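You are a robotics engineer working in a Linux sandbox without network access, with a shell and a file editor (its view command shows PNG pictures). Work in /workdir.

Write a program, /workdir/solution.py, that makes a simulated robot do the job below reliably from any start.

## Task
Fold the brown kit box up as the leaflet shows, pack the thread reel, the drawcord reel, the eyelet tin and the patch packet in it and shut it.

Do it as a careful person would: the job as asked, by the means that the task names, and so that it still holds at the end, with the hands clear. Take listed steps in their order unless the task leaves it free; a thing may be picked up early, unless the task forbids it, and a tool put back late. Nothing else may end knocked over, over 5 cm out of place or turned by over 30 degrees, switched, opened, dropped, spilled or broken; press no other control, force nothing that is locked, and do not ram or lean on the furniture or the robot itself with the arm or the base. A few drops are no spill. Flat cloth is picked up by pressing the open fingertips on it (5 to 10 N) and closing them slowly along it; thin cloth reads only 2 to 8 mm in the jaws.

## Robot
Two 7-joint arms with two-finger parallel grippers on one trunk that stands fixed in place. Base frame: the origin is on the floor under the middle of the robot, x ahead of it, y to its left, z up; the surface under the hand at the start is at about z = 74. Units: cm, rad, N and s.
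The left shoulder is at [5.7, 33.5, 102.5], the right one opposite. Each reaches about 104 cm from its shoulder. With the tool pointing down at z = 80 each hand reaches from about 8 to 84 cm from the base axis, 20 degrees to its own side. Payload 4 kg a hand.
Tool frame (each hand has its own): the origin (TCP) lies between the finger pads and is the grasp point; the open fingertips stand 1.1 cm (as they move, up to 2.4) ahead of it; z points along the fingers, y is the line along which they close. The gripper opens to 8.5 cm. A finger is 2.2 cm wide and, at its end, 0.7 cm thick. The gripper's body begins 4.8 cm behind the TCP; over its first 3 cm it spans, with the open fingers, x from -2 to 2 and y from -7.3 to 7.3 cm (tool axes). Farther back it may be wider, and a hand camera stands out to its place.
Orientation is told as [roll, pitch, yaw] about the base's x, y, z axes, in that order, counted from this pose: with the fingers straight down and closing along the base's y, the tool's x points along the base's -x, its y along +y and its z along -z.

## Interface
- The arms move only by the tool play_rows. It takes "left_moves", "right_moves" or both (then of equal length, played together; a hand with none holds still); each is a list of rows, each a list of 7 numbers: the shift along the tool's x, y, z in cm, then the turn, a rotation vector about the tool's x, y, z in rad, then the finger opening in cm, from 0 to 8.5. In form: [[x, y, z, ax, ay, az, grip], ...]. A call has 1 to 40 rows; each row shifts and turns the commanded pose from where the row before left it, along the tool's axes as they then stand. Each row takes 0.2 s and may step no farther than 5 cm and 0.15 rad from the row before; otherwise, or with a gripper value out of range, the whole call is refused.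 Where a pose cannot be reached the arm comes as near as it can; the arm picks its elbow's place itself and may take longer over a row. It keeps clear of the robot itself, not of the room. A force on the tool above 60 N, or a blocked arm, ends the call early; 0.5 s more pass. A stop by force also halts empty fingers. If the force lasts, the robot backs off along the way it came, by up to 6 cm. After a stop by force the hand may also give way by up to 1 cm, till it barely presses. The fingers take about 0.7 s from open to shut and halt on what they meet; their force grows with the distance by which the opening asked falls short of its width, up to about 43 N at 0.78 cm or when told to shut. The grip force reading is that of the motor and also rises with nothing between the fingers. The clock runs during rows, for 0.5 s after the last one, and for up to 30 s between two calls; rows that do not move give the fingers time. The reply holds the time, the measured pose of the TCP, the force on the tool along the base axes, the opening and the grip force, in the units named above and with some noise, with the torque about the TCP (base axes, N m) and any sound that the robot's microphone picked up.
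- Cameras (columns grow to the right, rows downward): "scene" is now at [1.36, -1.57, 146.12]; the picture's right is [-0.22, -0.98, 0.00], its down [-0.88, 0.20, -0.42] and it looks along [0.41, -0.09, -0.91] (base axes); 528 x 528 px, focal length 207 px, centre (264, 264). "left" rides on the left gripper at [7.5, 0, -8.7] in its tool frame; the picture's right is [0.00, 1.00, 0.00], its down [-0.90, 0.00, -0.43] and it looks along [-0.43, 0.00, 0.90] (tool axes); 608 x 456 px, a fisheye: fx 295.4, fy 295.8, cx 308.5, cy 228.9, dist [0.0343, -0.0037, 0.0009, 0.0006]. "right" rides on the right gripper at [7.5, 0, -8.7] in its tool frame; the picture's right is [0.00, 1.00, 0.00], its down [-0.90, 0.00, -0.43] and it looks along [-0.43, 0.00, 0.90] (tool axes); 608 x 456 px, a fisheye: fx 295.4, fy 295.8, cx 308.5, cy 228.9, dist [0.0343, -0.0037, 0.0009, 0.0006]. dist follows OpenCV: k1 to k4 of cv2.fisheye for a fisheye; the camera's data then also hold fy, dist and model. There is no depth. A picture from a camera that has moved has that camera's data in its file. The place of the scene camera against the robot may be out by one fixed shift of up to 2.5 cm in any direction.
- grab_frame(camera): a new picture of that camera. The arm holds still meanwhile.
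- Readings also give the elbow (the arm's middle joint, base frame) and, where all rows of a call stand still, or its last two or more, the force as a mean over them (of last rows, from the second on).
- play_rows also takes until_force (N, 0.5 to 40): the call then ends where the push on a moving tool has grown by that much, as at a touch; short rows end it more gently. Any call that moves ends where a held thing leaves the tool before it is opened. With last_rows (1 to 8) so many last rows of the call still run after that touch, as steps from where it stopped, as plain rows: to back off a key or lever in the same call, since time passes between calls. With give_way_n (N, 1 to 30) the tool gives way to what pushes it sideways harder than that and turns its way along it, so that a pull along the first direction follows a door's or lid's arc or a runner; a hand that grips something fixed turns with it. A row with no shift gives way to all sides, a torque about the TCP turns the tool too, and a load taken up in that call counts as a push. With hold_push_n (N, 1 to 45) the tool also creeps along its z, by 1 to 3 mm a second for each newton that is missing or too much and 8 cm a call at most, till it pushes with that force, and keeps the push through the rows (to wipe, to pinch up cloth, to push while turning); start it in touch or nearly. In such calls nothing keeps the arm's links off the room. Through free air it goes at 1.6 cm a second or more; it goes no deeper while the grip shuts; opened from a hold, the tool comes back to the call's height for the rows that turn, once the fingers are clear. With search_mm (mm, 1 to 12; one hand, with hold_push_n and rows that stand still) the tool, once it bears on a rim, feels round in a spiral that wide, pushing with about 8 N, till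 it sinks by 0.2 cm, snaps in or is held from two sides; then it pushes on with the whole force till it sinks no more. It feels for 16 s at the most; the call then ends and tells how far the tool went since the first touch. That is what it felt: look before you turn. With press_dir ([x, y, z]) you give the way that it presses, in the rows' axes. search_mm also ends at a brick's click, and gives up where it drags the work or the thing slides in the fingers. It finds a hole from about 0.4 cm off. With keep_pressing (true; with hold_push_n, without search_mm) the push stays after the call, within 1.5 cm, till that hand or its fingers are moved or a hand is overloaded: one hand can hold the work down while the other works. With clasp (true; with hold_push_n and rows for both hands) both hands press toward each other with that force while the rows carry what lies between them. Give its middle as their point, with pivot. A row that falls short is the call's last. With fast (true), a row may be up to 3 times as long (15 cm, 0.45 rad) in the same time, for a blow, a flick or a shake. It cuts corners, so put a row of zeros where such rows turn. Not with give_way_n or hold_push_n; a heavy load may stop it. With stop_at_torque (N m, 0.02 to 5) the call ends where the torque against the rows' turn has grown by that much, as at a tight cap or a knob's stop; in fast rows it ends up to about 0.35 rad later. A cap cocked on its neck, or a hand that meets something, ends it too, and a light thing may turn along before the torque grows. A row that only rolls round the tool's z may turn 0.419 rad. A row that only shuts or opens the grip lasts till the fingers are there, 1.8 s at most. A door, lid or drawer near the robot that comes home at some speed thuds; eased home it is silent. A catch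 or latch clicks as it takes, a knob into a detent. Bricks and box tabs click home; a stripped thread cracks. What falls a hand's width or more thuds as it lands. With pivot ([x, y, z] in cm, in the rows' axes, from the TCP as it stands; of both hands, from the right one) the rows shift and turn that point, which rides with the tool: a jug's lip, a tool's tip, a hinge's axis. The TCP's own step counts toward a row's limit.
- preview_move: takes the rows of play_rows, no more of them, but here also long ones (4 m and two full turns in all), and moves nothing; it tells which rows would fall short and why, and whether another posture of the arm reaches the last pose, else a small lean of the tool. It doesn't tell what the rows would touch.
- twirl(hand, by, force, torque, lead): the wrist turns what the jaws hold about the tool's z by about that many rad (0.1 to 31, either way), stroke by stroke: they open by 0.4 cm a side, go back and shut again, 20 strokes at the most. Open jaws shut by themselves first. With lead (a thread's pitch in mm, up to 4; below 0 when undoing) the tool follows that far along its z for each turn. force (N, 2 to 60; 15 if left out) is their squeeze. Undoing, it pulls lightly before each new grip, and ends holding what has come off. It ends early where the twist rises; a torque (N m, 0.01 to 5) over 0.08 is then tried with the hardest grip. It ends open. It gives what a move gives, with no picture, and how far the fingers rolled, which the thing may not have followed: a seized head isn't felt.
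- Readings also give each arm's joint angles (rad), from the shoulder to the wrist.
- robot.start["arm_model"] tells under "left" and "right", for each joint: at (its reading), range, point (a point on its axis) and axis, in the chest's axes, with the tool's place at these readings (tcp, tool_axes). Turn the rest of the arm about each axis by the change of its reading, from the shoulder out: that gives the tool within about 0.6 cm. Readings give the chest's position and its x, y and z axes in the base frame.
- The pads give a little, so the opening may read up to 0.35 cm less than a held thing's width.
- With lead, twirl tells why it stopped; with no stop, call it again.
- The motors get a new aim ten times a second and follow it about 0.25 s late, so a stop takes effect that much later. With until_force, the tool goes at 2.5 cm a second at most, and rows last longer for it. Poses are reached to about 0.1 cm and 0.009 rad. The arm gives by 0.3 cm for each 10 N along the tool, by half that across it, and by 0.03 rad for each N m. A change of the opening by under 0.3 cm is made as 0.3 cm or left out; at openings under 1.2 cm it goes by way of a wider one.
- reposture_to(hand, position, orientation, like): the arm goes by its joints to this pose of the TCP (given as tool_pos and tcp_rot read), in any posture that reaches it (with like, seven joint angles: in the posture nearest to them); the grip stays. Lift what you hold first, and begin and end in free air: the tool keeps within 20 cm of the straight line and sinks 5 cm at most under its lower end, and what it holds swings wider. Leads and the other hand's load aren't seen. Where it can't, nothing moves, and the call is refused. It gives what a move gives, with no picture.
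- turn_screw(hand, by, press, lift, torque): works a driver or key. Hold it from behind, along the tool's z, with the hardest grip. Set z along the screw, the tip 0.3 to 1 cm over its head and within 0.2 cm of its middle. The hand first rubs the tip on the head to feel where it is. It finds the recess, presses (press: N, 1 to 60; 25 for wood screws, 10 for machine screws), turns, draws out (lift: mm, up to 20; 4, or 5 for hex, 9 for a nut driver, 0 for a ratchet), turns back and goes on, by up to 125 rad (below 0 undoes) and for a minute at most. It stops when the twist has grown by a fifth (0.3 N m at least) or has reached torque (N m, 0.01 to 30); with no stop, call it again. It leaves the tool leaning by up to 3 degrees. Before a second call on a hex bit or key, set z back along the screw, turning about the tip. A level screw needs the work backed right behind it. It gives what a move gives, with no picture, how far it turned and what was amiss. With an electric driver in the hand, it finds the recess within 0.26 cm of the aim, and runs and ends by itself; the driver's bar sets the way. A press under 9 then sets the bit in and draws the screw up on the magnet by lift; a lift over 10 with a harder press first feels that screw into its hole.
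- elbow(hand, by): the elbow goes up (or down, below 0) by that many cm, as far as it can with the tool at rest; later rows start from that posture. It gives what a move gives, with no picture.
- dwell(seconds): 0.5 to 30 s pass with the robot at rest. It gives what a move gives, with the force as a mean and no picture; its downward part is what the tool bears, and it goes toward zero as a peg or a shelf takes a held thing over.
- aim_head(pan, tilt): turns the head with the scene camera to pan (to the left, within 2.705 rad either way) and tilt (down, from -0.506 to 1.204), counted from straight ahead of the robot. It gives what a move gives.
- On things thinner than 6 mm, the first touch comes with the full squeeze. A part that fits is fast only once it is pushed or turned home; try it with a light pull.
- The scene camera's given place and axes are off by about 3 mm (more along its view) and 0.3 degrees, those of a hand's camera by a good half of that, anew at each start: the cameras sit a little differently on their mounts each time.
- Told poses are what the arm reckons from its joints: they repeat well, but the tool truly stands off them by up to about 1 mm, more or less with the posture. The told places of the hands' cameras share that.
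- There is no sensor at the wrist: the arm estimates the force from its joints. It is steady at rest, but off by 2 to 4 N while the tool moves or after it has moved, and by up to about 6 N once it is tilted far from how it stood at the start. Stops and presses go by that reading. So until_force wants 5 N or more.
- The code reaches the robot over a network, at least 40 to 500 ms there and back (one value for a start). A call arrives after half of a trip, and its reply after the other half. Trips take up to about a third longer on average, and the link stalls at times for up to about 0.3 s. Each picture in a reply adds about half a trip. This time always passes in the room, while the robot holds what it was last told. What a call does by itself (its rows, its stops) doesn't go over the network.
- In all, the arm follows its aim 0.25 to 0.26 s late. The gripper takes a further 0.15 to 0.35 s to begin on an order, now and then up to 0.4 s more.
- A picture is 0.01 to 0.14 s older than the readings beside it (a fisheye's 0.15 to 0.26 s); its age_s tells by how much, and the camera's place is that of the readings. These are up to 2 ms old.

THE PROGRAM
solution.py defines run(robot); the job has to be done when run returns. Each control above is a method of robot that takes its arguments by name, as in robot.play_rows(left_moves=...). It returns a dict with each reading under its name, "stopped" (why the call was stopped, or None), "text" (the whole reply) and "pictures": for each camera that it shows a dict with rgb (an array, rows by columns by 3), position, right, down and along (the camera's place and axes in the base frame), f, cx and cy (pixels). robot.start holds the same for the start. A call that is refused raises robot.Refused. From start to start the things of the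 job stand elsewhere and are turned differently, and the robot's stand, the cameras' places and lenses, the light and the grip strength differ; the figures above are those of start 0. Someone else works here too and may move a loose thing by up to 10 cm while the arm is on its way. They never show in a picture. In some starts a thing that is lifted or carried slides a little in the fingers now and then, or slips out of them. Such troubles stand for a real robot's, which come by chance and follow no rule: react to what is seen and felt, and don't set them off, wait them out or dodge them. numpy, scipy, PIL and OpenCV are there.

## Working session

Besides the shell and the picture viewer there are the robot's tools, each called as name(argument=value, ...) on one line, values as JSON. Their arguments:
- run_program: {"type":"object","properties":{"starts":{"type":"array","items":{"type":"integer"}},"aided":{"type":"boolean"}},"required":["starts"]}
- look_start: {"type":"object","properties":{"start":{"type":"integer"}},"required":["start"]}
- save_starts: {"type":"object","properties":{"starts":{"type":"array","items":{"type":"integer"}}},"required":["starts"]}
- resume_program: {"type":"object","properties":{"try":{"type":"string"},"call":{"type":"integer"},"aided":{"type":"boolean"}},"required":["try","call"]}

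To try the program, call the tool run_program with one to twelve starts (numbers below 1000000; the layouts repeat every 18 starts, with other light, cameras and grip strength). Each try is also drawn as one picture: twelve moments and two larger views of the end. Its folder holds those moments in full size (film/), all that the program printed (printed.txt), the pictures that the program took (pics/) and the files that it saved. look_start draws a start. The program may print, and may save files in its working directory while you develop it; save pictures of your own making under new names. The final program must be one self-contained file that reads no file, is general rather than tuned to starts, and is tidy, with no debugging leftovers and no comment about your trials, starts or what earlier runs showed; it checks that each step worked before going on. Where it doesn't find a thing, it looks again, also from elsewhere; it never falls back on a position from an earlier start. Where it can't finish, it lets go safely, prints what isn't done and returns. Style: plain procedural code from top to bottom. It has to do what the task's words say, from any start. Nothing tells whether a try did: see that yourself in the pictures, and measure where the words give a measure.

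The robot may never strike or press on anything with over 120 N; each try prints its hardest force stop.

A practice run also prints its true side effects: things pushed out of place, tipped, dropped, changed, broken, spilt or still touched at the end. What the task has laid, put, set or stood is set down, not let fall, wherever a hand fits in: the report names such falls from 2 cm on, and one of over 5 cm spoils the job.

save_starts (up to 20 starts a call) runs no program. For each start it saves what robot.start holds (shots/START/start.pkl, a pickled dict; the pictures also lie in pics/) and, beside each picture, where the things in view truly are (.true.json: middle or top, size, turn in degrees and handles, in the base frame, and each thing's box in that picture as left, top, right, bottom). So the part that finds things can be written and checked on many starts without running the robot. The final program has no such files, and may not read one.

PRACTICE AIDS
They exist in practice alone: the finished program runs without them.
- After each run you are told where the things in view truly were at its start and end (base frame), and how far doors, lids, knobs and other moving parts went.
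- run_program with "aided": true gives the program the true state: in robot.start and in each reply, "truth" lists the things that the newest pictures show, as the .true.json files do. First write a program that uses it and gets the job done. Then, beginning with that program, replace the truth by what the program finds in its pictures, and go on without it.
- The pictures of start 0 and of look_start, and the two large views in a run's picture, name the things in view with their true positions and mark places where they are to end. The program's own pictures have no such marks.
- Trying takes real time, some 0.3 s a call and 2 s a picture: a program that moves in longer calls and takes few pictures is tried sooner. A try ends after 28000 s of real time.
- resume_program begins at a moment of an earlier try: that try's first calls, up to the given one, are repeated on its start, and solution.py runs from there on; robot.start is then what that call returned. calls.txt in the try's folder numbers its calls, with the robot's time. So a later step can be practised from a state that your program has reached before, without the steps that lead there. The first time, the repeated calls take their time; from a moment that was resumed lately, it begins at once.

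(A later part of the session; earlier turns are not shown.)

```bash
cd /workdir && ls -la . src dev runs | head -120
```

```text
.:
total 72
drwxr-xr-x  9 agent agent  4096 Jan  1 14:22 .
drwxr-xr-x 22 root  root   4096 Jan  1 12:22 ..
drwxr-xr-x  2 agent agent  4096 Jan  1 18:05 __pycache__
drwxr-xr-x  2 agent agent  4096 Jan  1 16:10 dev
drwxr-xr-x  2 agent agent  4096 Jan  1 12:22 pics
drwxr-xr-x 36 agent agent  4096 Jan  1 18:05 runs
drwxr-xr-x 20 agent agent  4096 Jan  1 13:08 shots
-rw-r--r--  1 agent agent 32546 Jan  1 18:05 solution.py
drwxr-xr-x  2 agent agent  4096 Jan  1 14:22 src
drwxr-xr-x  3 agent agent  4096 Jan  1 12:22 start0

dev:
total 9324
drwxr-xr-x 2 agent agent    4096 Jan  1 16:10 .
drwxr-xr-x 9 agent agent    4096 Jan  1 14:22 ..
-rw-r--r-- 1 agent agent     105 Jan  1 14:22 build.sh
-rw-r--r-- 1 agent agent    1777 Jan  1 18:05 exp.py
-rw-r--r-- 1 agent agent    5581 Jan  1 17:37 hooks.py
-rw-r--r-- 1 agent agent     189 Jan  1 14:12 last.sh
-rw-r--r-- 1 agent agent    1594 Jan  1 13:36 lib0.py
-rw-r--r-- 1 agent agent    5122 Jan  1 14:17 lib1.py
-rw-r--r-- 1 agent agent 2425812 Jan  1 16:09 m0.png
-rw-r--r-- 1 agent agent 1825166 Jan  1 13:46 m1.png
-rw-r--r-- 1 agent agent     357 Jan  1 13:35 mont.py
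-rw-r--r-- 1 agent agent     767 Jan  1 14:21 offline.py
-rw-r--r-- 1 agent agent  845747 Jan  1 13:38 rect019.png
-rw-r--r-- 1 agent agent  890919 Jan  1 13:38 rect021.png
-rw-r--r-- 1 agent agent  756425 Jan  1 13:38 rect023.png
-rw-r--r-- 1 agent agent    1121 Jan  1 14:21 t1.py
-rw-r--r-- 1 agent agent     342 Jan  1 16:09 t2.py
-rw-r--r-- 1 agent agent     998 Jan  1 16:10 t3.py
-rw-r--r-- 1 agent agent 1196617 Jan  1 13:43 va.png
-rw-r--r-- 1 agent agent 1525092 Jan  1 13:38 vb.png
-rw-r--r-- 1 agent agent     794 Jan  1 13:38 vis.py

runs:
total 144
drwxr-xr-x 36 agent agent 4096 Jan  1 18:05 .
drwxr-xr-x  9 agent agent 4096 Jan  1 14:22 ..
drwxr-xr-x  3 agent agent 4096 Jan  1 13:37 002_start6
drwxr-xr-x  4 agent agent 4096 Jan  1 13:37 003_start1
drwxr-xr-x  4 agent agent 4096 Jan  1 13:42 004_start6
drwxr-xr-x  4 agent agent 4096 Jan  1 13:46 005_start6
drwxr-xr-x  4 agent agent 4096 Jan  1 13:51 006_start2
drwxr-xr-x  4 agent agent 4096 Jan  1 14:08 007_start2
drwxr-xr-x  4 agent agent 4096 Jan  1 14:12 008_start2
drwxr-xr-x  4 agent agent 4096 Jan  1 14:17 009_start2
drwxr-xr-x  4 agent agent 4096 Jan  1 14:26 010_start2
drwxr-xr-x  4 agent agent 4096 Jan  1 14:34 011_start2
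drwxr-xr-x  4 agent agent 4096 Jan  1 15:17 012_start2
drwxr-xr-x  4 agent agent 4096 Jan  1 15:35 013_start2
drwxr-xr-x  4 agent agent 4096 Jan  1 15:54 014_start2
drwxr-xr-x  4 agent agent 4096 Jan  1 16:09 015_start2
drwxr-xr-x  4 agent agent 4096 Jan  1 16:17 016_start2
drwxr-xr-x  4 agent agent 4096 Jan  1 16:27 017_start2
drwxr-xr-x  4 agent agent 4096 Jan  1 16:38 018_start2
drwxr-xr-x  4 agent agent 4096 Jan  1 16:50 019_start2
drwxr-xr-x  3 agent agent 4096 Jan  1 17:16 020_start2
drwxr-xr-x  4 agent agent 4096 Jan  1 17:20 021_start2
drwxr-xr-x  4 agent agent 4096 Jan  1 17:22 022_start2
drwxr-xr-x  3 agent agent 4096 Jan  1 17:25 023_start2
drwxr-xr-x  4 agent agent 4096 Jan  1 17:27 024_start2
drwxr-xr-x  4 agent agent 4096 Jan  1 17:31 025_start2
drwxr-xr-x  4 agent agent 4096 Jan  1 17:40 026_start2
drwxr-xr-x  4 agent agent 4096 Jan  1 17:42 027_start2
drwxr-xr-x  4 agent agent 4096 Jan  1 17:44 028_start2
drwxr-xr-x  4 agent agent 4096 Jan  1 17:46 029_start2
drwxr-xr-x  4 agent agent 4096 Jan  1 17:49 030_start2
drwxr-xr-x  4 agent agent 4096 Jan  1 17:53 031_start2
drwxr-xr-x  3 agent agent 4096 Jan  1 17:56 032_start2
drwxr-xr-x  4 agent agent 4096 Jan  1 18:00 033_start2
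drwxr-xr-x  3 agent agent 4096 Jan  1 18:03 034_start2
drwxr-xr-x  4 agent agent 4096 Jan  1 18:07 035_start2

src:
total 40
drwxr-xr-x 2 agent agent 4096 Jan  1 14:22 .
drwxr-xr-x 9 agent agent 4096 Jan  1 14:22 ..
-rw-r--r-- 1 agent agent 2514 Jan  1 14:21 a_head.py
-rw-r--r-- 1 agent agent 7813 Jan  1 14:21 b_arm.py
-rw-r--r-- 1 agent agent 5865 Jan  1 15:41 c_move.py
-rw-r--r-- 1 agent agent 8996 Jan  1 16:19 f_fold.py
```

```bash
cd /workdir && cat src/a_head.py src/b_arm.py src/c_move.py
```

```text
"""Fold the kit box up as its leaflet shows, pack the four sewing things in it and shut it.

Lengths are in cm, angles in degrees unless they are joint angles. The box frame has its origin on
the table under the middle of the box's floor, with Y toward the front wall and Z up.
"""
import cv2
import numpy as np
from scipy.optimize import least_squares
from scipy.spatial.transform import Rotation

HANDS = ("left", "right")
UP = np.array([0.0, 0.0, 1.0])
TOOL_DOWN = np.diag([-1.0, 1.0, -1.0])

# What the program knows at the moment: the last readings, the aims of the hands, the things seen.
world = {}


class Failed(Exception):
    """A step could not be done."""


# ---------------------------------------------------------------------------- geometry

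def turn(axis, degrees):
    return Rotation.from_rotvec(np.radians(degrees) * np.asarray(axis, float)).as_matrix()


def unit(v):
    return np.asarray(v, float) / np.linalg.norm(v, axis=-1, keepdims=True)


def cos(degrees):
    return np.cos(np.radians(degrees))


def sin(degrees):
    return np.sin(np.radians(degrees))


def box_axes(box=None):
    return turn(UP, (world["box"] if box is None else box)[2])


def from_box(points, box=None):
    """Box frame to base frame; a box pose is (x, y, yaw)."""
    box = world["box"] if box is None else box
    return np.asarray(points, float) @ box_axes(box).T + [box[0], box[1], world["table"]]


def to_box(points):
    return (np.asarray(points, float) - from_box([0, 0, 0])) @ box_axes()


def attitude(camera_side, lean_x=0.0, lean_y=0.0):
    """Tool axes with the fingers down, the hand camera toward the given bearing, and the wrist
    leaning toward +X and +Y by the given angles."""
    return turn([1, 0, 0], -lean_y) @ turn([0, 1, 0], lean_x) @ turn(UP, camera_side - 180) @ TOOL_DOWN


def tip_reach(opening):
    """How far the fingertips stand ahead of the TCP."""
    return float(np.interp(opening, [0, 2, 4, 6, 7.3, 8.5], [2.43, 2.45, 2.28, 1.92, 1.55, 1.11]))


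def tip_pose(point, axes, opening=0.0, spot=(0, 0, 0)):
    """The pose that puts a spot of the fingers (tool axes, from the middle of the tips) on a point.
    Point and axes are in the box frame; a pose is (TCP, tool axes, opening) in the base frame."""
    axes = box_axes() @ axes
    return from_box(point) - axes @ (np.asarray(spot, float) + UP * tip_reach(opening)), axes, opening


def shifted(pose, by, opening=None):
    return pose[0] + np.asarray(by, float), pose[1], pose[2] if opening is None else opening


# ---------------------------------------------------------------------------- model of the arms

def other(hand):
    return HANDS[hand == "left"]


def joints(hand):
    return np.array(world["now"][hand + "_joint angles"], float)


def forward(hand, q):
    """For each row of joint angles: the joints' points and axes, the TCP and the tool axes."""
    model = world["arms"][hand]
    axes, shift = np.tile(world["chest axes"], (len(q), 1, 1)), np.tile(world["chest"], (len(q), 1))
    points, directions = [], []
    for j in range(7):
        point = axes @ model["point"][j] + shift
        direction = axes @ unit(model["axis"][j])
        step = Rotation.from_rotvec(direction * (q[:, j:j + 1] - model["at"][j])).as_matrix()
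        axes, shift = step @ axes, np.einsum("nij,nj->ni", step, shift - point) + point
        points.append(point)
        directions.append(direction)
    tool_axes = axes @ np.array(model["tool_axes"]).T
    return np.stack(points, 1), np.stack(directions, 1), axes @ model["tcp"] + shift, tool_axes


def inverse(hand, tcp, axes, swing, q=None):
    """Joint angles for each pose, with the elbow up and swung sideways by `swing` cm.
    Also tells by how much each pose is missed."""
    shoulder = forward(hand, joints(hand)[None])[0][0, 1]
    reach = tcp - 31.0 * axes[:, :, 2] - shoulder
    sideways = unit(np.cross(UP, reach))
    if q is None:
        q = np.tile([0.0, 0.4, 0.0, 1.6, 0.0, 1.1, 0.0], (len(tcp), 1))
        for j, now, wanted in ((0, lambda f: f[0][:, 5] - shoulder, reach), (6, lambda f: f[3][:, :, 0], axes[:, :, 0])):
            found = forward(hand, q)
            axis, start = found[1][:, j], now(found)
            start = start - axis * (start * axis).sum(1, keepdims=True)
            q[:, j] += np.arctan2((np.cross(start, wanted) * axis).sum(1), (start * wanted).sum(1))
    for _ in range(25):
        points, directions, got, got_axes = forward(hand, q)
        error = np.hstack([tcp - got, 25 * Rotation.from_matrix(axes @ got_axes.transpose(0, 2, 1)).as_rotvec(),
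                           0.3 * (swing - ((points[:, 3] - shoulder) * sideways).sum(1))[:, None]])
        if np.abs(error).max() < 0.02:
            break
        elbow = (np.cross(directions, points[:, 3:4] - points) * sideways[:, None]).sum(2) * (np.arange(7) < 3)
        slope = np.concatenate([np.cross(directions, got[:, None] - points), 25 * directions, 0.3 * elbow[..., None]], 2)
        step = np.linalg.solve(slope @ slope.transpose(0, 2, 1) + 2.0 * np.eye(7), slope @ error[..., None])[..., 0]
        q = q + step * np.minimum(1, 0.4 / (np.abs(step).max(1, keepdims=True) + 1e-9))
    return q, np.linalg.norm(error[:, :6], axis=1)


def hand_balls(opening):
    """Balls (x, y, z, radius in the tool frame) that cover the gripper and its cameras."""
    half, tip = opening / 2, tip_reach(opening)
    balls = [[0, 0, -7.5, 3.0], [0, 0, -12.5, 4.4], [0, 0, -17.5, 4.4], [-3.8, 0, -10.1, 2.8], [7.9, 0, -9.7, 2.4],
             [5, 0, -11.3, 1.5], [6, 0, -16, 2.7], [6, 3, -16, 2.5], [6, -3, -16, 2.5]]
    for side in (1, -1):
        balls += [[0, side * (half + 0.4), tip - 0.9, 1.2], [0, side * (half + 0.5), tip - 2.7, 1.3],
                  [0, side * (half + 1.6), tip - 5.0, 1.9], [0, side * (3.6 + 0.6 * half), tip - 7.0, 2.0],
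                  [0, side * (5.0 + 0.35 * half), -6.3 - 0.45 * half, 2.0]]
    return np.array(balls, float)


def arm_balls(hand, q, opening):
    """For each row of joint angles, the middles of the balls that cover arm and hand; and their radii."""
    points, _, tcp, axes = forward(hand, q)
    local = hand_balls(opening)
    middles, radii = [tcp[:, None] + local[:, :3] @ axes.transpose(0, 2, 1)], [local[:, 3]]
    for a, b, sizes in ((0, 1, [6.5, 6.5]), (1, 3, [8.5, 7.5, 6.5, 6.5, 6.5, 7.5, 8.5]),
                        (3, 5, [8.5, 7.0, 6.0, 6.0, 6.5, 7.5]), (5, 6, [7.5, 6.0, 5.0])):
        share = np.linspace(0, 1 if b < 6 else 0.6, len(sizes))[None, :, None]
        middles.append(points[:, a:a + 1] * (1 - share) + points[:, b:b + 1] * share)
        radii.append(sizes)
    return np.concatenate(middles, 1), np.concatenate(radii)


def room_gap(middles, radii):
    """The least gap between the balls and the leaflet, the robot's mast or the things on the table."""
    gaps = [np.hypot(middles[..., 0] + 3, middles[..., 1]) - 9.0 - radii]
    if "leaflet" in world:
        foot, axes, size = world["leaflet"]
        local = (middles - foot) @ axes
        gaps.append(np.linalg.norm(local - np.clip(local, size[0], size[1]), axis=-1) - radii)
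    for place in world.get("standing", []):
        gaps.append(np.linalg.norm(middles - place, axis=-1) - 2.0 - radii)
    return np.min(gaps, axis=(0, -1))


def postures(hand, options):
    """Work out each option, a list of poses, with several swings of the elbow. Gives, for each such
    way, the option's number, the joint angles at its first pose, the balls that it sweeps with their
    radii, and its margin in cm to the ends of the joints and to the room."""
    swings = np.array([0.0, 12.0, -12.0])
    index, swing = np.repeat(np.arange(len(options)), len(swings)), np.tile(swings, len(options))
    limits = np.array(world["arms"][hand]["range"])
    limits[3, 0] = 0.45
    q, first, margin, swept, sizes = None, None, np.full(len(index), 9.0), [], []
    for k in range(len(options[0])):
        tcp, axes = (np.array([options[i][k][part] for i in index]) for part in (0, 1))
        q, missed = inverse(hand, tcp, axes, swing, q)
        if first is None:
            first = q = (q + np.pi) % (2 * np.pi) - np.pi
        middles, radii = arm_balls(hand, q, options[0][k][2])
        to_limit = 15 * np.minimum(q - limits[:, 0], limits[:, 1] - q).min(1)
        margin = np.min([margin, to_limit, room_gap(middles, radii), np.where(missed > 0.3, -missed, 9.0)], axis=0)
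        swept.append(middles)
        sizes.append(radii)
    return index, first, np.concatenate(swept, 1), np.concatenate(sizes), margin - 0.02 * np.abs(swing)


def ball_gap(middles, radii, other_middles, other_radii):
    """The least gap between each set of balls and one other set."""
    squares = (middles ** 2).sum(-1)[..., None] + (other_middles ** 2).sum(-1) - 2 * middles @ other_middles.T
    return (np.sqrt(np.maximum(squares, 0)) - radii[:, None] - other_radii).min((-1, -2))


def best_way(hand, options, enough=3.0):
    """The option with the most room beside the other arm as it stands; among those with enough
    room the earliest. Gives its number, its first joint angles and its margin."""
    index, q, middles, radii, margin = postures(hand, options)
    beside, sizes = arm_balls(other(hand), joints(other(hand))[None], world["aim"][other(hand)][2])
    margin = np.minimum(margin, ball_gap(middles, radii, beside[0], sizes))
    best = np.argmax(np.minimum(margin, enough) + 0.01 * margin - 0.3 * index / len(options))
    return index[best], q[best], margin[best]


def best_pair(hand, options, other_options, enough=3.0):
    """Like best_way, for the options of one hand together with those of the other."""
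    ways = postures(hand, options), postures(other(hand), other_options)
    merit = [np.minimum(w[4], enough) - 0.3 * w[0] / (w[0].max() + 1) for w in ways]
    mine, theirs = (np.argsort(-m)[:40] for m in merit)
    best = None
    for j in theirs:
        gap = ball_gap(ways[0][2][mine], ways[0][3], ways[1][2][j], ways[1][3])
        margin = np.minimum(np.minimum(ways[0][4][mine], ways[1][4][j]), gap)
        score = np.minimum(margin, enough) + 0.01 * margin + 0.5 * (merit[0][mine] + merit[1][j])
        i = np.argmax(score)
        if best is None or score[i] > best[0]:
            best = score[i], (ways[0][0][mine[i]], ways[0][1][mine[i]]), (ways[1][0][j], ways[1][1][j]), margin[i]
    return best[1:]


# ---------------------------------------------------------------------------- moving

def call(control, **arguments):
    reply = getattr(world["robot"], control)(**arguments)
    if "left_tool_pos" in reply:
        world["now"] = reply
    return reply


def measured(hand):
    now = world["now"]
    axes = Rotation.from_euler("xyz", now[hand + "_tcp_rot"]).as_matrix() @ TOOL_DOWN
    return np.array(now[hand + "_tool_pos"], float), axes, now[hand + "_opening"]


def aim(hand):
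    return world["aim"][hand]


def aim_where_it_is(hand):
    world["aim"][hand] = measured(hand)[:2] + (aim(hand)[2],)


def force(hand):
    return np.array(world["now"][hand + "_force"], float)


def fingertips(hand):
    """The middle of the fingertips, in the box frame."""
    tcp, axes, opening = measured(hand)
    return to_box(tcp + axes[:, 2] * tip_reach(opening))


def move(hand, *poses, step=3.0, rest=0, **options):
    """Go through the poses in straight lines, then stand still for `rest` rows.
    True if a touch that was asked for ended the move."""
    rows, passed = [], []
    tcp, axes, _ = aim(hand)
    for goal, goal_axes, opening in poses:
        spin = Rotation.from_matrix(axes.T @ goal_axes).as_rotvec()
        count = int(np.ceil(max(np.linalg.norm(goal - tcp) / step, np.linalg.norm(spin) / 0.12, 1e-3)))
        stride = (goal - tcp) / count
        for _ in range(count):
            rows.append([float(v) for v in (*(axes.T @ stride), *(spin / count), opening)])
            tcp, axes = tcp + stride, axes @ Rotation.from_rotvec(spin / count).as_matrix()
            passed.append((tcp, axes, opening))
    rows += [[0.0] * 6 + rows[-1][6:]] * rest
    passed += passed[-1:] * rest
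    for first in range(0, len(rows), 40):
        reply = call("play_rows", **{hand + "_moves": rows[first:first + 40]}, **options)
        world["aim"][hand] = passed[:first + 40][-1]
        if reply["stopped"] or "hold_push_n" in options or "out of reach" in reply["text"]:
            aim_where_it_is(hand)
        if reply["stopped"] and "as much as was asked" in reply["stopped"]:
            return True
        if reply["stopped"]:
            raise Failed(f"the {hand} hand was stopped: {reply['stopped']}")
        if "out of reach" in reply["text"]:
            raise Failed(f"the {hand} hand could not reach its place")
    return False


def set_opening(hand, opening):
    if abs(aim(hand)[2] - opening) > 0.01:
        move(hand, shifted(aim(hand), 0, opening), rest=2)


def rise(hand, height):
    """Go straight up until the fingertips are this high over the table, as far as the arm reaches."""
    missing = height - fingertips(hand)[2]
    if missing > 0.5:
        move(hand, shifted(aim(hand), UP * missing), step=4.0)
        aim_where_it_is(hand)


def sweep_gap(hand, start, end, opening):
    """The least gap to the table's things, the room and the other arm while the joints go from start to end."""
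    q = start + np.linspace(0, 1, 14)[:, None] * (end - start)
    middles, radii = arm_balls(hand, q, opening)
    beside, sizes = arm_balls(other(hand), joints(other(hand))[None], aim(other(hand))[2])
    gaps = np.minimum(room_gap(middles, radii), ball_gap(middles, radii, beside[0], sizes))
    gaps = np.minimum(gaps, (middles[..., 2] - radii).min(1) - world["table"] - 5.5)
    if "lid" in world:
        gaps = np.minimum(gaps, ball_gap(middles, radii, world["lid"], np.full(len(world["lid"]), 1.5)))
    return gaps.min() - min(0.0, gaps[0] - 1.5, gaps[-1] - 1.5)


def home_pose(hand):
    side = 1 if hand == "left" else -1
    return np.array([42.0, 40.0 * side, world["table"] + 34.0]), attitude(0.0), 0.0


def travel(hand, pose, q):
    """Go through free air to a pose, in the posture q, by a detour if the direct way is too tight."""
    opening = min(aim(hand)[2], pose[2])
    set_opening(hand, opening)
    start, ways = joints(hand), [[]]
    if sweep_gap(hand, start, q, opening) < 1.4:
        here = measured(hand)
        for via in (shifted(here, 12 * UP), shifted(pose, 12 * UP), shifted(here, 24 * UP), shifted(pose, 24 * UP), home_pose(hand)):
            found, missed = inverse(hand, via[0][None], via[1][None], np.zeros(1))
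            found = (found[0] + np.pi) % (2 * np.pi) - np.pi
            if missed[0] < 0.3 and (np.abs(found) < np.abs(world["arms"][hand]["range"]).max(1) - 0.05).all():
                ways.append([(via, found)])
        ways += [a + b for a in ways[1:] for b in ways[1:] if a is not b]

    def merit(way):
        stops = [start] + [stop[1] for stop in way] + [q]
        return min(1.4, *(sweep_gap(hand, a, b, opening) for a, b in zip(stops, stops[1:]))) - 0.1 * len(way)

    for via, like in max(ways, key=merit) + [(pose, q)]:
        reply = call("reposture_to", hand=hand, position=via[0].tolist(), like=like.tolist(),
                     orientation=Rotation.from_matrix(via[1] @ TOOL_DOWN).as_euler("xyz").tolist())
        world["aim"][hand] = (via[0], via[1], opening)
        if reply["stopped"]:
            aim_where_it_is(hand)
            raise Failed(f"the {hand} arm was stopped: {reply['stopped']}")
    set_opening(hand, pose[2])


def park(hand):
    """Take the hand up and out to its own side."""
    rise(hand, 12.0)
    pose = home_pose(hand)
    if np.linalg.norm(measured(hand)[0] - pose[0]) > 3:
        travel(hand, pose, best_way(hand, [[pose]])[1])


def press_down(hand, newtons, brace=(0, 0, 0)):
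    """Press down, a little slanted toward `brace` (box frame), and keep the push on until this hand is moved.
    The arm is twice as stiff along the tool as across it, which the direction allows for."""
    push = newtons * (0.18 * box_axes() @ brace - UP) @ aim(hand)[1]
    direction = unit(push * [1, 1, 0.55])
    move(hand, aim(hand), rest=6, hold_push_n=float(push @ direction), keep_pressing=True, press_dir=direction.tolist())
```

```bash
cd /workdir && cat src/f_fold.py dev/hooks.py dev/exp.py
```

```text
# ---------------------------------------------------------------------------- folding

X, Y = np.eye(3)[:2]
SHUT_FINGERS = np.array([[x, y * side, z] for x in (-1.1, 1.1) for side in (-1, 1)
                         for y, z in ((0.55, 0), (1.25, -0.6), (1.25, -3.0))])


def line(start, end):
    return list(np.linspace(start, end, 11))


def outward(hand):
    """The sign of Y on this hand's side of the box."""
    return 1 if hand == "left" else -1


def holding_options(hand, spots):
    """Ways to set the shut fingers on the card at one of the spots, leaning toward the hand's own side."""
    leans = [(0, 25), (0, 15), (0, 35), (20, 15), (-20, 15), (20, 25), (-20, 25), (20, 35), (-20, 35), (0, 45), (-20, 45), (20, 45)]
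    all_axes = [attitude(side, lean_x, lean_y * outward(hand)) for lean_x, lean_y in leans for side in (0, 90, 180, 270)]
    balls, card = hand_balls(0.0), np.reshape(world.get("card", [0, 0, -50]), (-1, 3))

    def is_clear(spot, axes):
        middles = (balls[:, :3] - UP * tip_reach(0)) @ axes.T + [*spot, 0.4]
        return ball_gap(middles, balls[:, 3], card, np.zeros(len(card))) > 0.2

    return [[tip_pose([*spot, z], axes) for z in (12.0, 1.3)] for spot in spots for axes in all_axes if is_clear(spot, axes)]


def take_places(hand, options, spots, newtons, brace=(0, 0, 0)):
    """The other hand holds the card down at one of the spots, and this one goes to the first pose of
    the option that has the most room beside it. Gives that option's number."""
    holder, holds = other(hand), holding_options(other(hand), spots)
    (number, q), (hold, hold_q), margin = best_pair(hand, options, holds)
    print('margin', margin, number, hold)
    if margin < 0:
        raise Failed("there is no room for both hands at the box")
    for each in HANDS:
        rise(each, 12.0)
    if sweep_gap(holder, joints(holder), hold_q, 0.0) < 1.4 or \
            ball_gap(*arm_balls(holder, hold_q[None], 0.0), *[a.squeeze() for a in arm_balls(hand, joints(hand)[None], aim(hand)[2])]) < 3:
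        park(hand)
    travel(holder, holds[hold][0], hold_q)
    move(holder, holds[hold][1])
    press_down(holder, newtons, brace)
    travel(hand, options[number][0], q)
    return number


def on_face(crease, flat, first, angle, radius, axes):
    """The pose in which the shut fingers lie against a flap's outer face, `radius` from its crease.
    Unfolded, the flap points along `flat`; it swings toward `first` and stands at `angle`."""
    normal = flat * sin(angle) - first * cos(angle)
    depth = 0.15 - (SHUT_FINGERS @ axes.T @ normal).min()
    return tip_pose(crease + radius * (flat * cos(angle) + first * sin(angle)) + depth * normal, axes)


def on_edge(crease, flat, length, angle, axes):
    """The pose in which the back of the upright fingers lies against the edge of a rising flap."""
    return tip_pose(crease + flat * (length * cos(angle) + 1.3) + UP * max(0.15, length * sin(angle) - 2.6), axes)


def scoop(hand, crease, flat, length, axes, squeeze, top=48):
    """Lift a flat flap by its edge: the fingertips, on the table, press against the edge and go up along its arc."""
    def at(out, z):
        return tip_pose(crease * [1, 1, 0] + flat * (out + 0.55) + UP * z, axes)

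    move(hand, at(length + 0.8, 3.0), at(length + 0.8, 0.6))
    move(hand, at(length + 0.8, -0.4), step=0.2, until_force=5)
    floor = aim(hand)[0][2] - at(0, 0)[0][2] - 0.05
    move(hand, at(length + 0.8, floor), at(length - squeeze, floor), step=0.5, rest=2)
    arc = [at((length - squeeze) * cos(a), (length - squeeze / 2) * sin(a) + floor) for a in np.linspace(0, top, 13)[1:]]
    for k in range(0, 12, 4): move(hand, *arc[k:k+4], rest=2)
    move(hand, at(length + 1.0, length * sin(top)), step=1.5)


def hold(seconds):
    while seconds > 0:
        call("dwell", seconds=min(30, seconds))
        seconds -= 30


def fold_side(sign, squeezes=(1.3, 1.6, 1.9), overbend=168.0, seconds=6):
    """Raise a side wall and bend it past upright, so that it springs back to about upright."""
    hand, flat = "left" if sign < 0 else "right", sign * X
    choices = [(flat * 7.65 + Y * y * outward(hand) + 0.15 * UP, attitude(side)) for y in (1, 3, 5) for side in (90, 270)]
    options = [[shifted(on_edge(c, flat, 5.1, 0, a), 12 * UP), on_edge(c, flat, 5.1, 0, a), on_face(c, flat, UP, overbend, 3.4, a)] for c, a in choices]
    crease, axes = choices[take_places(hand, options, [(-sign * x, y * outward(hand)) for y in (0, -2) for x in (0, 1.5, 3)], 40, flat)]
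    for squeeze in squeezes:
        look()
        scoop(hand, crease, flat, 5.1, axes, squeeze)
        if angle_of("left side" if sign > 0 else "right side") > 8:
            break
    else:
        raise Failed("a side wall could not be lifted")
    move(hand, *[on_edge(crease, flat, 5.1, a, axes) for a in range(0, 90, 10)],
         *[on_face(crease, flat, UP, a, 3.4, axes) for a in np.linspace(90, overbend, 9)], step=1.0, rest=2)
    hold(seconds)
    move(hand, *[on_face(crease, flat, UP, a, 3.4, axes) for a in np.linspace(overbend, 60, 7)], step=1.5)
    world.setdefault("card", []).extend(line([sign * 7.8, -13.5, 5.1], [sign * 7.8, 13.5, 5.1]))


def fold_ears(end, overbend=162.0, seconds=4):
    """Swing both ears at one end of the box in, past square."""
    hand = "left" if end > 0 else "right"

    def path(sign, axes, angles):
        return [on_face(np.array([sign * 7.9, end * 7.82, 2.3]), end * Y, -sign * X, a, 3.7, axes) for a in angles]

    choices = [attitude(side) for side in (0, 90, 180, 270)]
    options = [[shifted(path(-1, a, [-45])[0], 9 * UP), *path(-1, a, (-45, 100, overbend)), *path(1, a, (-45, 100, overbend))] for a in choices]
    axes = choices[take_places(hand, options, [(0, -end * y) for y in (4, 2, 0)], 15)]
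    for sign in (-1, 1):
        look()
        start = path(sign, axes, [-45])[0]
        move(hand, shifted(start, 6 * UP), start)
        move(hand, *path(sign, axes, np.linspace(-45, overbend, 16)), step=1.2, rest=2)
        hold(seconds)
        move(hand, *path(sign, axes, np.linspace(overbend, 65, 8)), step=1.5)
        rise(hand, 8.5)
        if end < 0:
            print('before nudge', dev_state(True))
            nudge = [on_face(np.array([sign * 7.65, -5.5, 0.15]), sign * X, UP, a, 3.4, axes) for a in (60, 97)]
            move(hand, shifted(nudge[0], 6.5 * UP), nudge[0])
            move(hand, nudge[1], step=0.7, rest=2)
            move(hand, nudge[0], shifted(nudge[0], 6.5 * UP), step=2.0)
    world["card"] += line([-7.8, end * 7.4, 5.7], [7.8, end * 7.4, 5.7])


def fold_front(squeezes=(1.3, 1.6, 1.9)):
    """Raise the front wall and roll the inner wall over the ears, down until its tabs click into the floor."""
    hand, crease = "left", np.array([0, 8.15, 0.15])

    def rolled(angle, axes):
        hinge = crease + 5.1 * UP + 0.7 * (UP * cos(angle / 2) - Y * sin(angle / 2))
        return on_face(hinge, UP, -Y, angle, 3.3, turn(X, -np.interp(angle, [0, 60, 120, 175], [0, 20, 20, 0])) @ axes)

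    choices = [attitude(side) for side in (0, 180)]
    options = [[shifted(on_edge(crease, Y, 10.55, 0, a), 12 * UP), on_edge(crease, Y, 10.55, 0, a), rolled(100, a), rolled(150, a), rolled(180, a)] for a in choices]
    axes = choices[take_places(hand, options, [(0, -y) for y in (4, 3, 2)], 40, Y)]
    for squeeze in squeezes:
        look()
        scoop(hand, crease + 5.2 * Y, Y, 5.35, axes, squeeze, 54)
        if angle_of("front wall") + angle_of("wall top") + angle_of("inner wall") > 8:
            break
    else:
        raise Failed("the front wall could not be lifted")
    for a in (0, 30, 60): move(hand, *[on_edge(crease, Y, 10.55, b, axes) for b in (a, a + 10, a + 20, a + 30)], step=1.5, rest=2)
    for a in range(15, 196, 15):
        move(hand, rolled(a, axes), step=1.0, rest=2)
        if np.linalg.norm(force(hand)) > 25: raise Failed('jam')
    hold(2)
    move(hand, rolled(150, axes), step=1.0)
    rise(hand, 9)


def raise_back(squeezes=(0.3, 0.6, 1.0)):
    """Raise the back wall, with the lid on it, until it meets the ears."""
    hand, crease, length = "right", np.array([0, -8.15, 0.15]), 24.65
    choices = [attitude(side) for side in (0, 180)]
    options = [[shifted(on_edge(crease, -Y, length, 0, a), 12 * UP), *[on_edge(crease, -Y, length, b, a) for b in (0, 50, 100)]] for a in choices]
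    axes = choices[take_places(hand, options, [(0, y) for y in (3, 2, 1)], 20)]
    for squeeze in squeezes:
        look()
        scoop(hand, crease, -Y, length, axes, squeeze, 36)
        if angle_of("back wall") + angle_of("lid") + angle_of("lid flap") > 8:
            break
    else:
        raise Failed("the lid could not be lifted")
    move(hand, shifted(on_edge(crease, -Y, length, 0, axes), -box_axes() @ Y))
    for a in (0, 35, 70): move(hand, *[on_edge(crease, -Y, length, b, axes) for b in np.linspace(a, a + 35, 8)], step=2.0, rest=2)
    hold(8)
    move(hand, *[on_edge(crease, -Y, length, b, axes) for b in np.linspace(105, 35, 12)], step=3.0)

# ======== dev hooks
import json, time, traceback
np.set_printoptions(precision=2, suppress=True, linewidth=200)
DEV = {'T': {}, 'n': 0, 'fresh': set(), 'quiet': False}
SH={'right side':'Rs','left side':'Ls','right front ear':'Rfe','left front ear':'Lfe','right back ear':'Rbe','left back ear':'Lbe','front wall':'FW','wall top':'WT','inner wall':'IW','back wall':'BW','lid':'Lid','right lid wing':'Rw','left lid wing':'Lw','lid flap':'Fl'}
def dev_take(r):
    if 'truth' in r:
        DEV['fresh']=set()
        for t in r['truth']: DEV['T'][t['name']]=t; DEV['fresh'].add(t['name'])
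def dev_state(full=False):
    s=''; last=DEV.setdefault('ang',{})
    for n,k in SH.items():
        t=DEV['T'].get('brown kit box '+n)
        if t and (full or abs(t['now']-last.get(k,0))>0.7) and 'brown kit box '+n in DEV['fresh']: s+=f" {k}={t['now']:.0f}"; last[k]=t['now']
    b=DEV['T'].get('brown kit box')
    if b:
        v=np.array([*b['centre'],b['yaw']%360-180,b.get('tilt',0)])
        if full or np.abs(v-DEV.get('bv',0)).max()>0.11: s+=f" box={v}"; DEV['bv']=v
    return s
_call=call
def call(control, **a):
    t0=time.time()
    try: r=_call(control, **a)
    except Exception as e:
        DEV['n']+=1; print('#',DEV['n'],control,'RAISED',str(e)[:300]); raise
    DEV['n']+=1; dev_take(r)
    if DEV['quiet']: return r
    import sys
    f=sys._getframe(1); names=[]
    while f and f.f_code.co_name not in('run','_run'):
        if f.f_code.co_name not in('move','<lambda>'): names.append(f.f_code.co_name+(':%d'%f.f_lineno if len(names)==0 else ''))
        f=f.f_back
    h=a.get('hand') or ('left' if 'left_moves' in a else 'right' if 'right_moves' in a else None)
    s=f"#{DEV['n']} {'<'.join(names[:2])} "
    if h and 'box' in world and 'left_tool_pos' in r:
        s+=f"{h[0]}{np.round(fingertips(h),2)} F{np.round(force(h)@box_axes(),0)} w{r[h+'_opening']:.1f}"
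        if control=='reposture_to': s+=f" dq{np.abs(joints(h)-a['like']).max():.2f}"
    else: s+=control
    s+=dev_state()
    if r['stopped']: s+=' touch' if 'as much as was asked' in r['stopped'] else ' STOP '+r['stopped'][:150]
    for k in r:
        if k in('stopped','text','time','truth','pictures','arm_model') or k.startswith(('chest','head','left_','right_','stop')) or 'allow a turn' in k: continue
        s+=f' [{k}: {r[k]}]'
    for l in r.get('text','').split('\n'):
        if any(w in l.lower() for w in ('sound','click','heard','thud','microph')): s+=' <<'+l[:120]+'>>'
    print(s)
    return r
def true_box():
    b=DEV['T']['brown kit box']; yaw=b['yaw']%360-180
    P=[(DEV['T']['brown kit box '+n]['pivot'],p) for n,p in (('front wall',(0,8.15)),('back wall',(0,-8.15)),('left side',(7.65,0)),('right side',(-7.65,0))) if 'brown kit box '+n in DEV['fresh']]+[(b['centre'],(0,0))]
    A=np.array([p[0][:2] for p in P]); B=np.array([p[1] for p in P],float)
    ax=[DEV['T']['brown kit box '+n]['axis'] for n in ('front wall',) if 'brown kit box '+n in DEV['fresh']]
    if len(P)>=4:
        a=A-A.mean(0); c=B-B.mean(0); y2=np.degrees(np.arctan2((c[:,0]*a[:,1]-c[:,1]*a[:,0]).sum(),(a*c).sum())); yaw=0.5*yaw+0.5*y2
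    R=turn(UP,yaw)[:2,:2]
    return np.array([*(A-B@R.T).mean(0),yaw])
def dev_init(robot,n0=0):
    s=robot.start; DEV['n']=n0; dev_take(s)
    arms=s.get('arm_model') or ARMS0
    world.update({'robot':robot,'now':s,'arms':arms,'chest':np.array(s.get('chest position',[0,0,102.48])),'chest axes':np.array(s.get('chest axes',np.eye(3))).T,'table':74.0})
    world['aim']={h:measured(h)[:2]+(float(np.clip(round(s[h+'_opening'],1),0,8.5)),) for h in HANDS}
    if 'brown kit box' in DEV['T']: world['box']=true_box()
def true_leaflet(c,yaw):
    ax=turn(UP,yaw+90)@np.stack([[0,1,0],[sin(30),0,cos(30)],[cos(30),0,-sin(30)]],1)
    world['leaflet']=(np.array([c[0],c[1],74.])+turn(UP,yaw+90)@[-9.65,0,0],ax,np.array([[-21,0,0],[21,30.5,1.]]))
def snap(cam): return call('grab_frame',camera=cam)['pictures'][cam]
ARMS0={'left': {'at': [-0.04224, 0.55816, -0.63827, 1.43833, 0.33859, 1.25559, 2.51345], 'range': [[-3.05433, 3.05433], [-2.19911, 2.19911], [-3.05433, 3.05433], [0.03491, 2.53073], [-3.05433, 3.05433], [-2.04204, 2.04204], [-3.05433, 3.05433]], 'point': [[6.0, 33.0, -12.84], [5.98, 33.54, 0.0], [17.08, 34.65, 17.84], [27.92, 34.59, 35.89], [43.66, 22.42, 29.64], [51.8, 16.49, 26.36], [51.79, 16.48, 9.61]], 'axis': [[0.0, 0.0, -1.0], [-0.0423, 0.9991, 0.0], [0.5292, 0.0224, 0.8482], [0.4709, 0.8238, -0.3156], [0.7695, -0.5585, -0.3097], [0.5875, 0.8093, 0.0002], [0.0004, -0.0001, -1.0]], 'slides': [False, False, False, False, False, False, False], 'tcp': [51.8, 16.48, -4.59], 'tool_axes': [[-1.0, -0.0003, -0.0004], [-0.0003, 1.0, -0.0001], [0.0004, -0.0001, -1.0]]}, 'right': {'at': [-0.28152, 0.53739, -0.96237, 1.35263, 0.43546, 1.46957, 2.48727], 'range': [[-3.05433, 3.05433], [-2.19911, 2.19911], [-3.05433, 3.05433], [0.03491, 2.53073], [-3.05433, 3.05433], [-2.04204, 2.04204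], [-3.05433, 3.05433]], 'point': [[6.0, -33.0, -12.84], [5.85, -33.52, 0.0], [16.02, -37.12, 18.07], [26.03, -39.64, 36.41], [42.16, -26.54, 34.6], [50.51, -20.11, 33.55], [50.52, -20.08, 16.8]], 'axis': [[0.0, 0.0, 1.0], [0.2778, 0.9606, 0.0], [-0.4917, 0.1422, -0.8591], [-0.5183, 0.7449, 0.42], [-0.7895, -0.6056, 0.0997], [-0.6086, 0.7935, 0.0003], [-0.0009, -0.0011, 1.0]], 'slides': [False, False, False, False, False, False, False], 'tcp': [50.53, -20.06, 2.6], 'tool_axes': [[-1.0, 0.0001, -0.0009], [0.0001, 1.0, 0.0011], [0.0009, 0.0011, -1.0]]}}
def look(): world['box']=true_box()
def angle_of(n): return DEV['T']['brown kit box '+n]['now']
def rim():
    world['card']=line([-7.8,-8,5.1],[-7.8,8,5.1])+line([7.8,-8,5.1],[7.8,8,5.1])+line([-7.8,7.4,5.7],[7.8,7.4,5.7])+line([-7.8,-7.4,5.7],[7.8,-7.4,5.7])
def run(robot):
    dev_init(robot,80)
    true_leaflet([77,-20],-98); rim()
    hand, crease = "left", np.array([0, 8.15, 0.15])
    axes=attitude(0) if (box_axes().T@aim(hand)[1])[0,0]>0 else attitude(180)
    DEV['quiet']=True
    scoop(hand, crease + 5.2 * Y, Y, 5.35, axes, 1.2, 48)
    look()
    def rolled(angle, axes):
        hinge = crease + 5.1 * UP + 0.7 * (UP * cos(angle / 2) - Y * sin(angle / 2))
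        return on_face(hinge, UP, -Y, angle, 3.3, turn(X, -np.interp(angle, [0, 60, 120, 175], [0, 20, 20, 0])) @ axes)
    move(hand, *[on_edge(crease, Y, 10.55, b, axes) for b in range(0,91,10)], *[rolled(a,axes) for a in range(15,151,15)], step=1.2, rest=2)
    DEV['quiet']=False
    s=np.sign(axes[1,1])
    move(hand, tip_pose([0,5.6,2.3],axes), step=0.5)
    d=(box_axes()@unit([0,1,-0.15]))@aim(hand)[1]
    move(hand, aim(hand), rest=10, hold_push_n=19, press_dir=d.tolist())
    look(); y0=fingertips(hand)[1]+1.3
    for dy,z,l in ((1.2,5.6,0),(0.8,4.9,0),(0.7,4.4,0),(0.7,4.0,1),(0.9,4.0,3),(1.1,4.0,4.5),(1.2,4.0,6),(1.3,4.0,7.5),(1.1,3.6,7.5),(1.0,3.3,6),(0.8,3.3,4)):
        move(hand, tip_pose([0,y0+dy,z],turn(X,l)@axes,0,(0,1.3*s,-3.95)), step=0.1, rest=3)
        print('   ',[angle_of(n) for n in ('front wall','wall top','inner wall')], np.round(np.degrees(Rotation.from_matrix(measured(hand)[1]@aim(hand)[1].T).as_rotvec()[0]),1))
        if np.linalg.norm(force(hand))>48: break
    hold(5)
    move(hand, tip_pose([0,y0-1.3,2.2],axes), step=0.3, rest=4)
    move(hand, tip_pose([0,4.5,2.4],axes), step=0.4, rest=4)
    rise(hand,10)
    snap('left'); print(dev_state(True))
```

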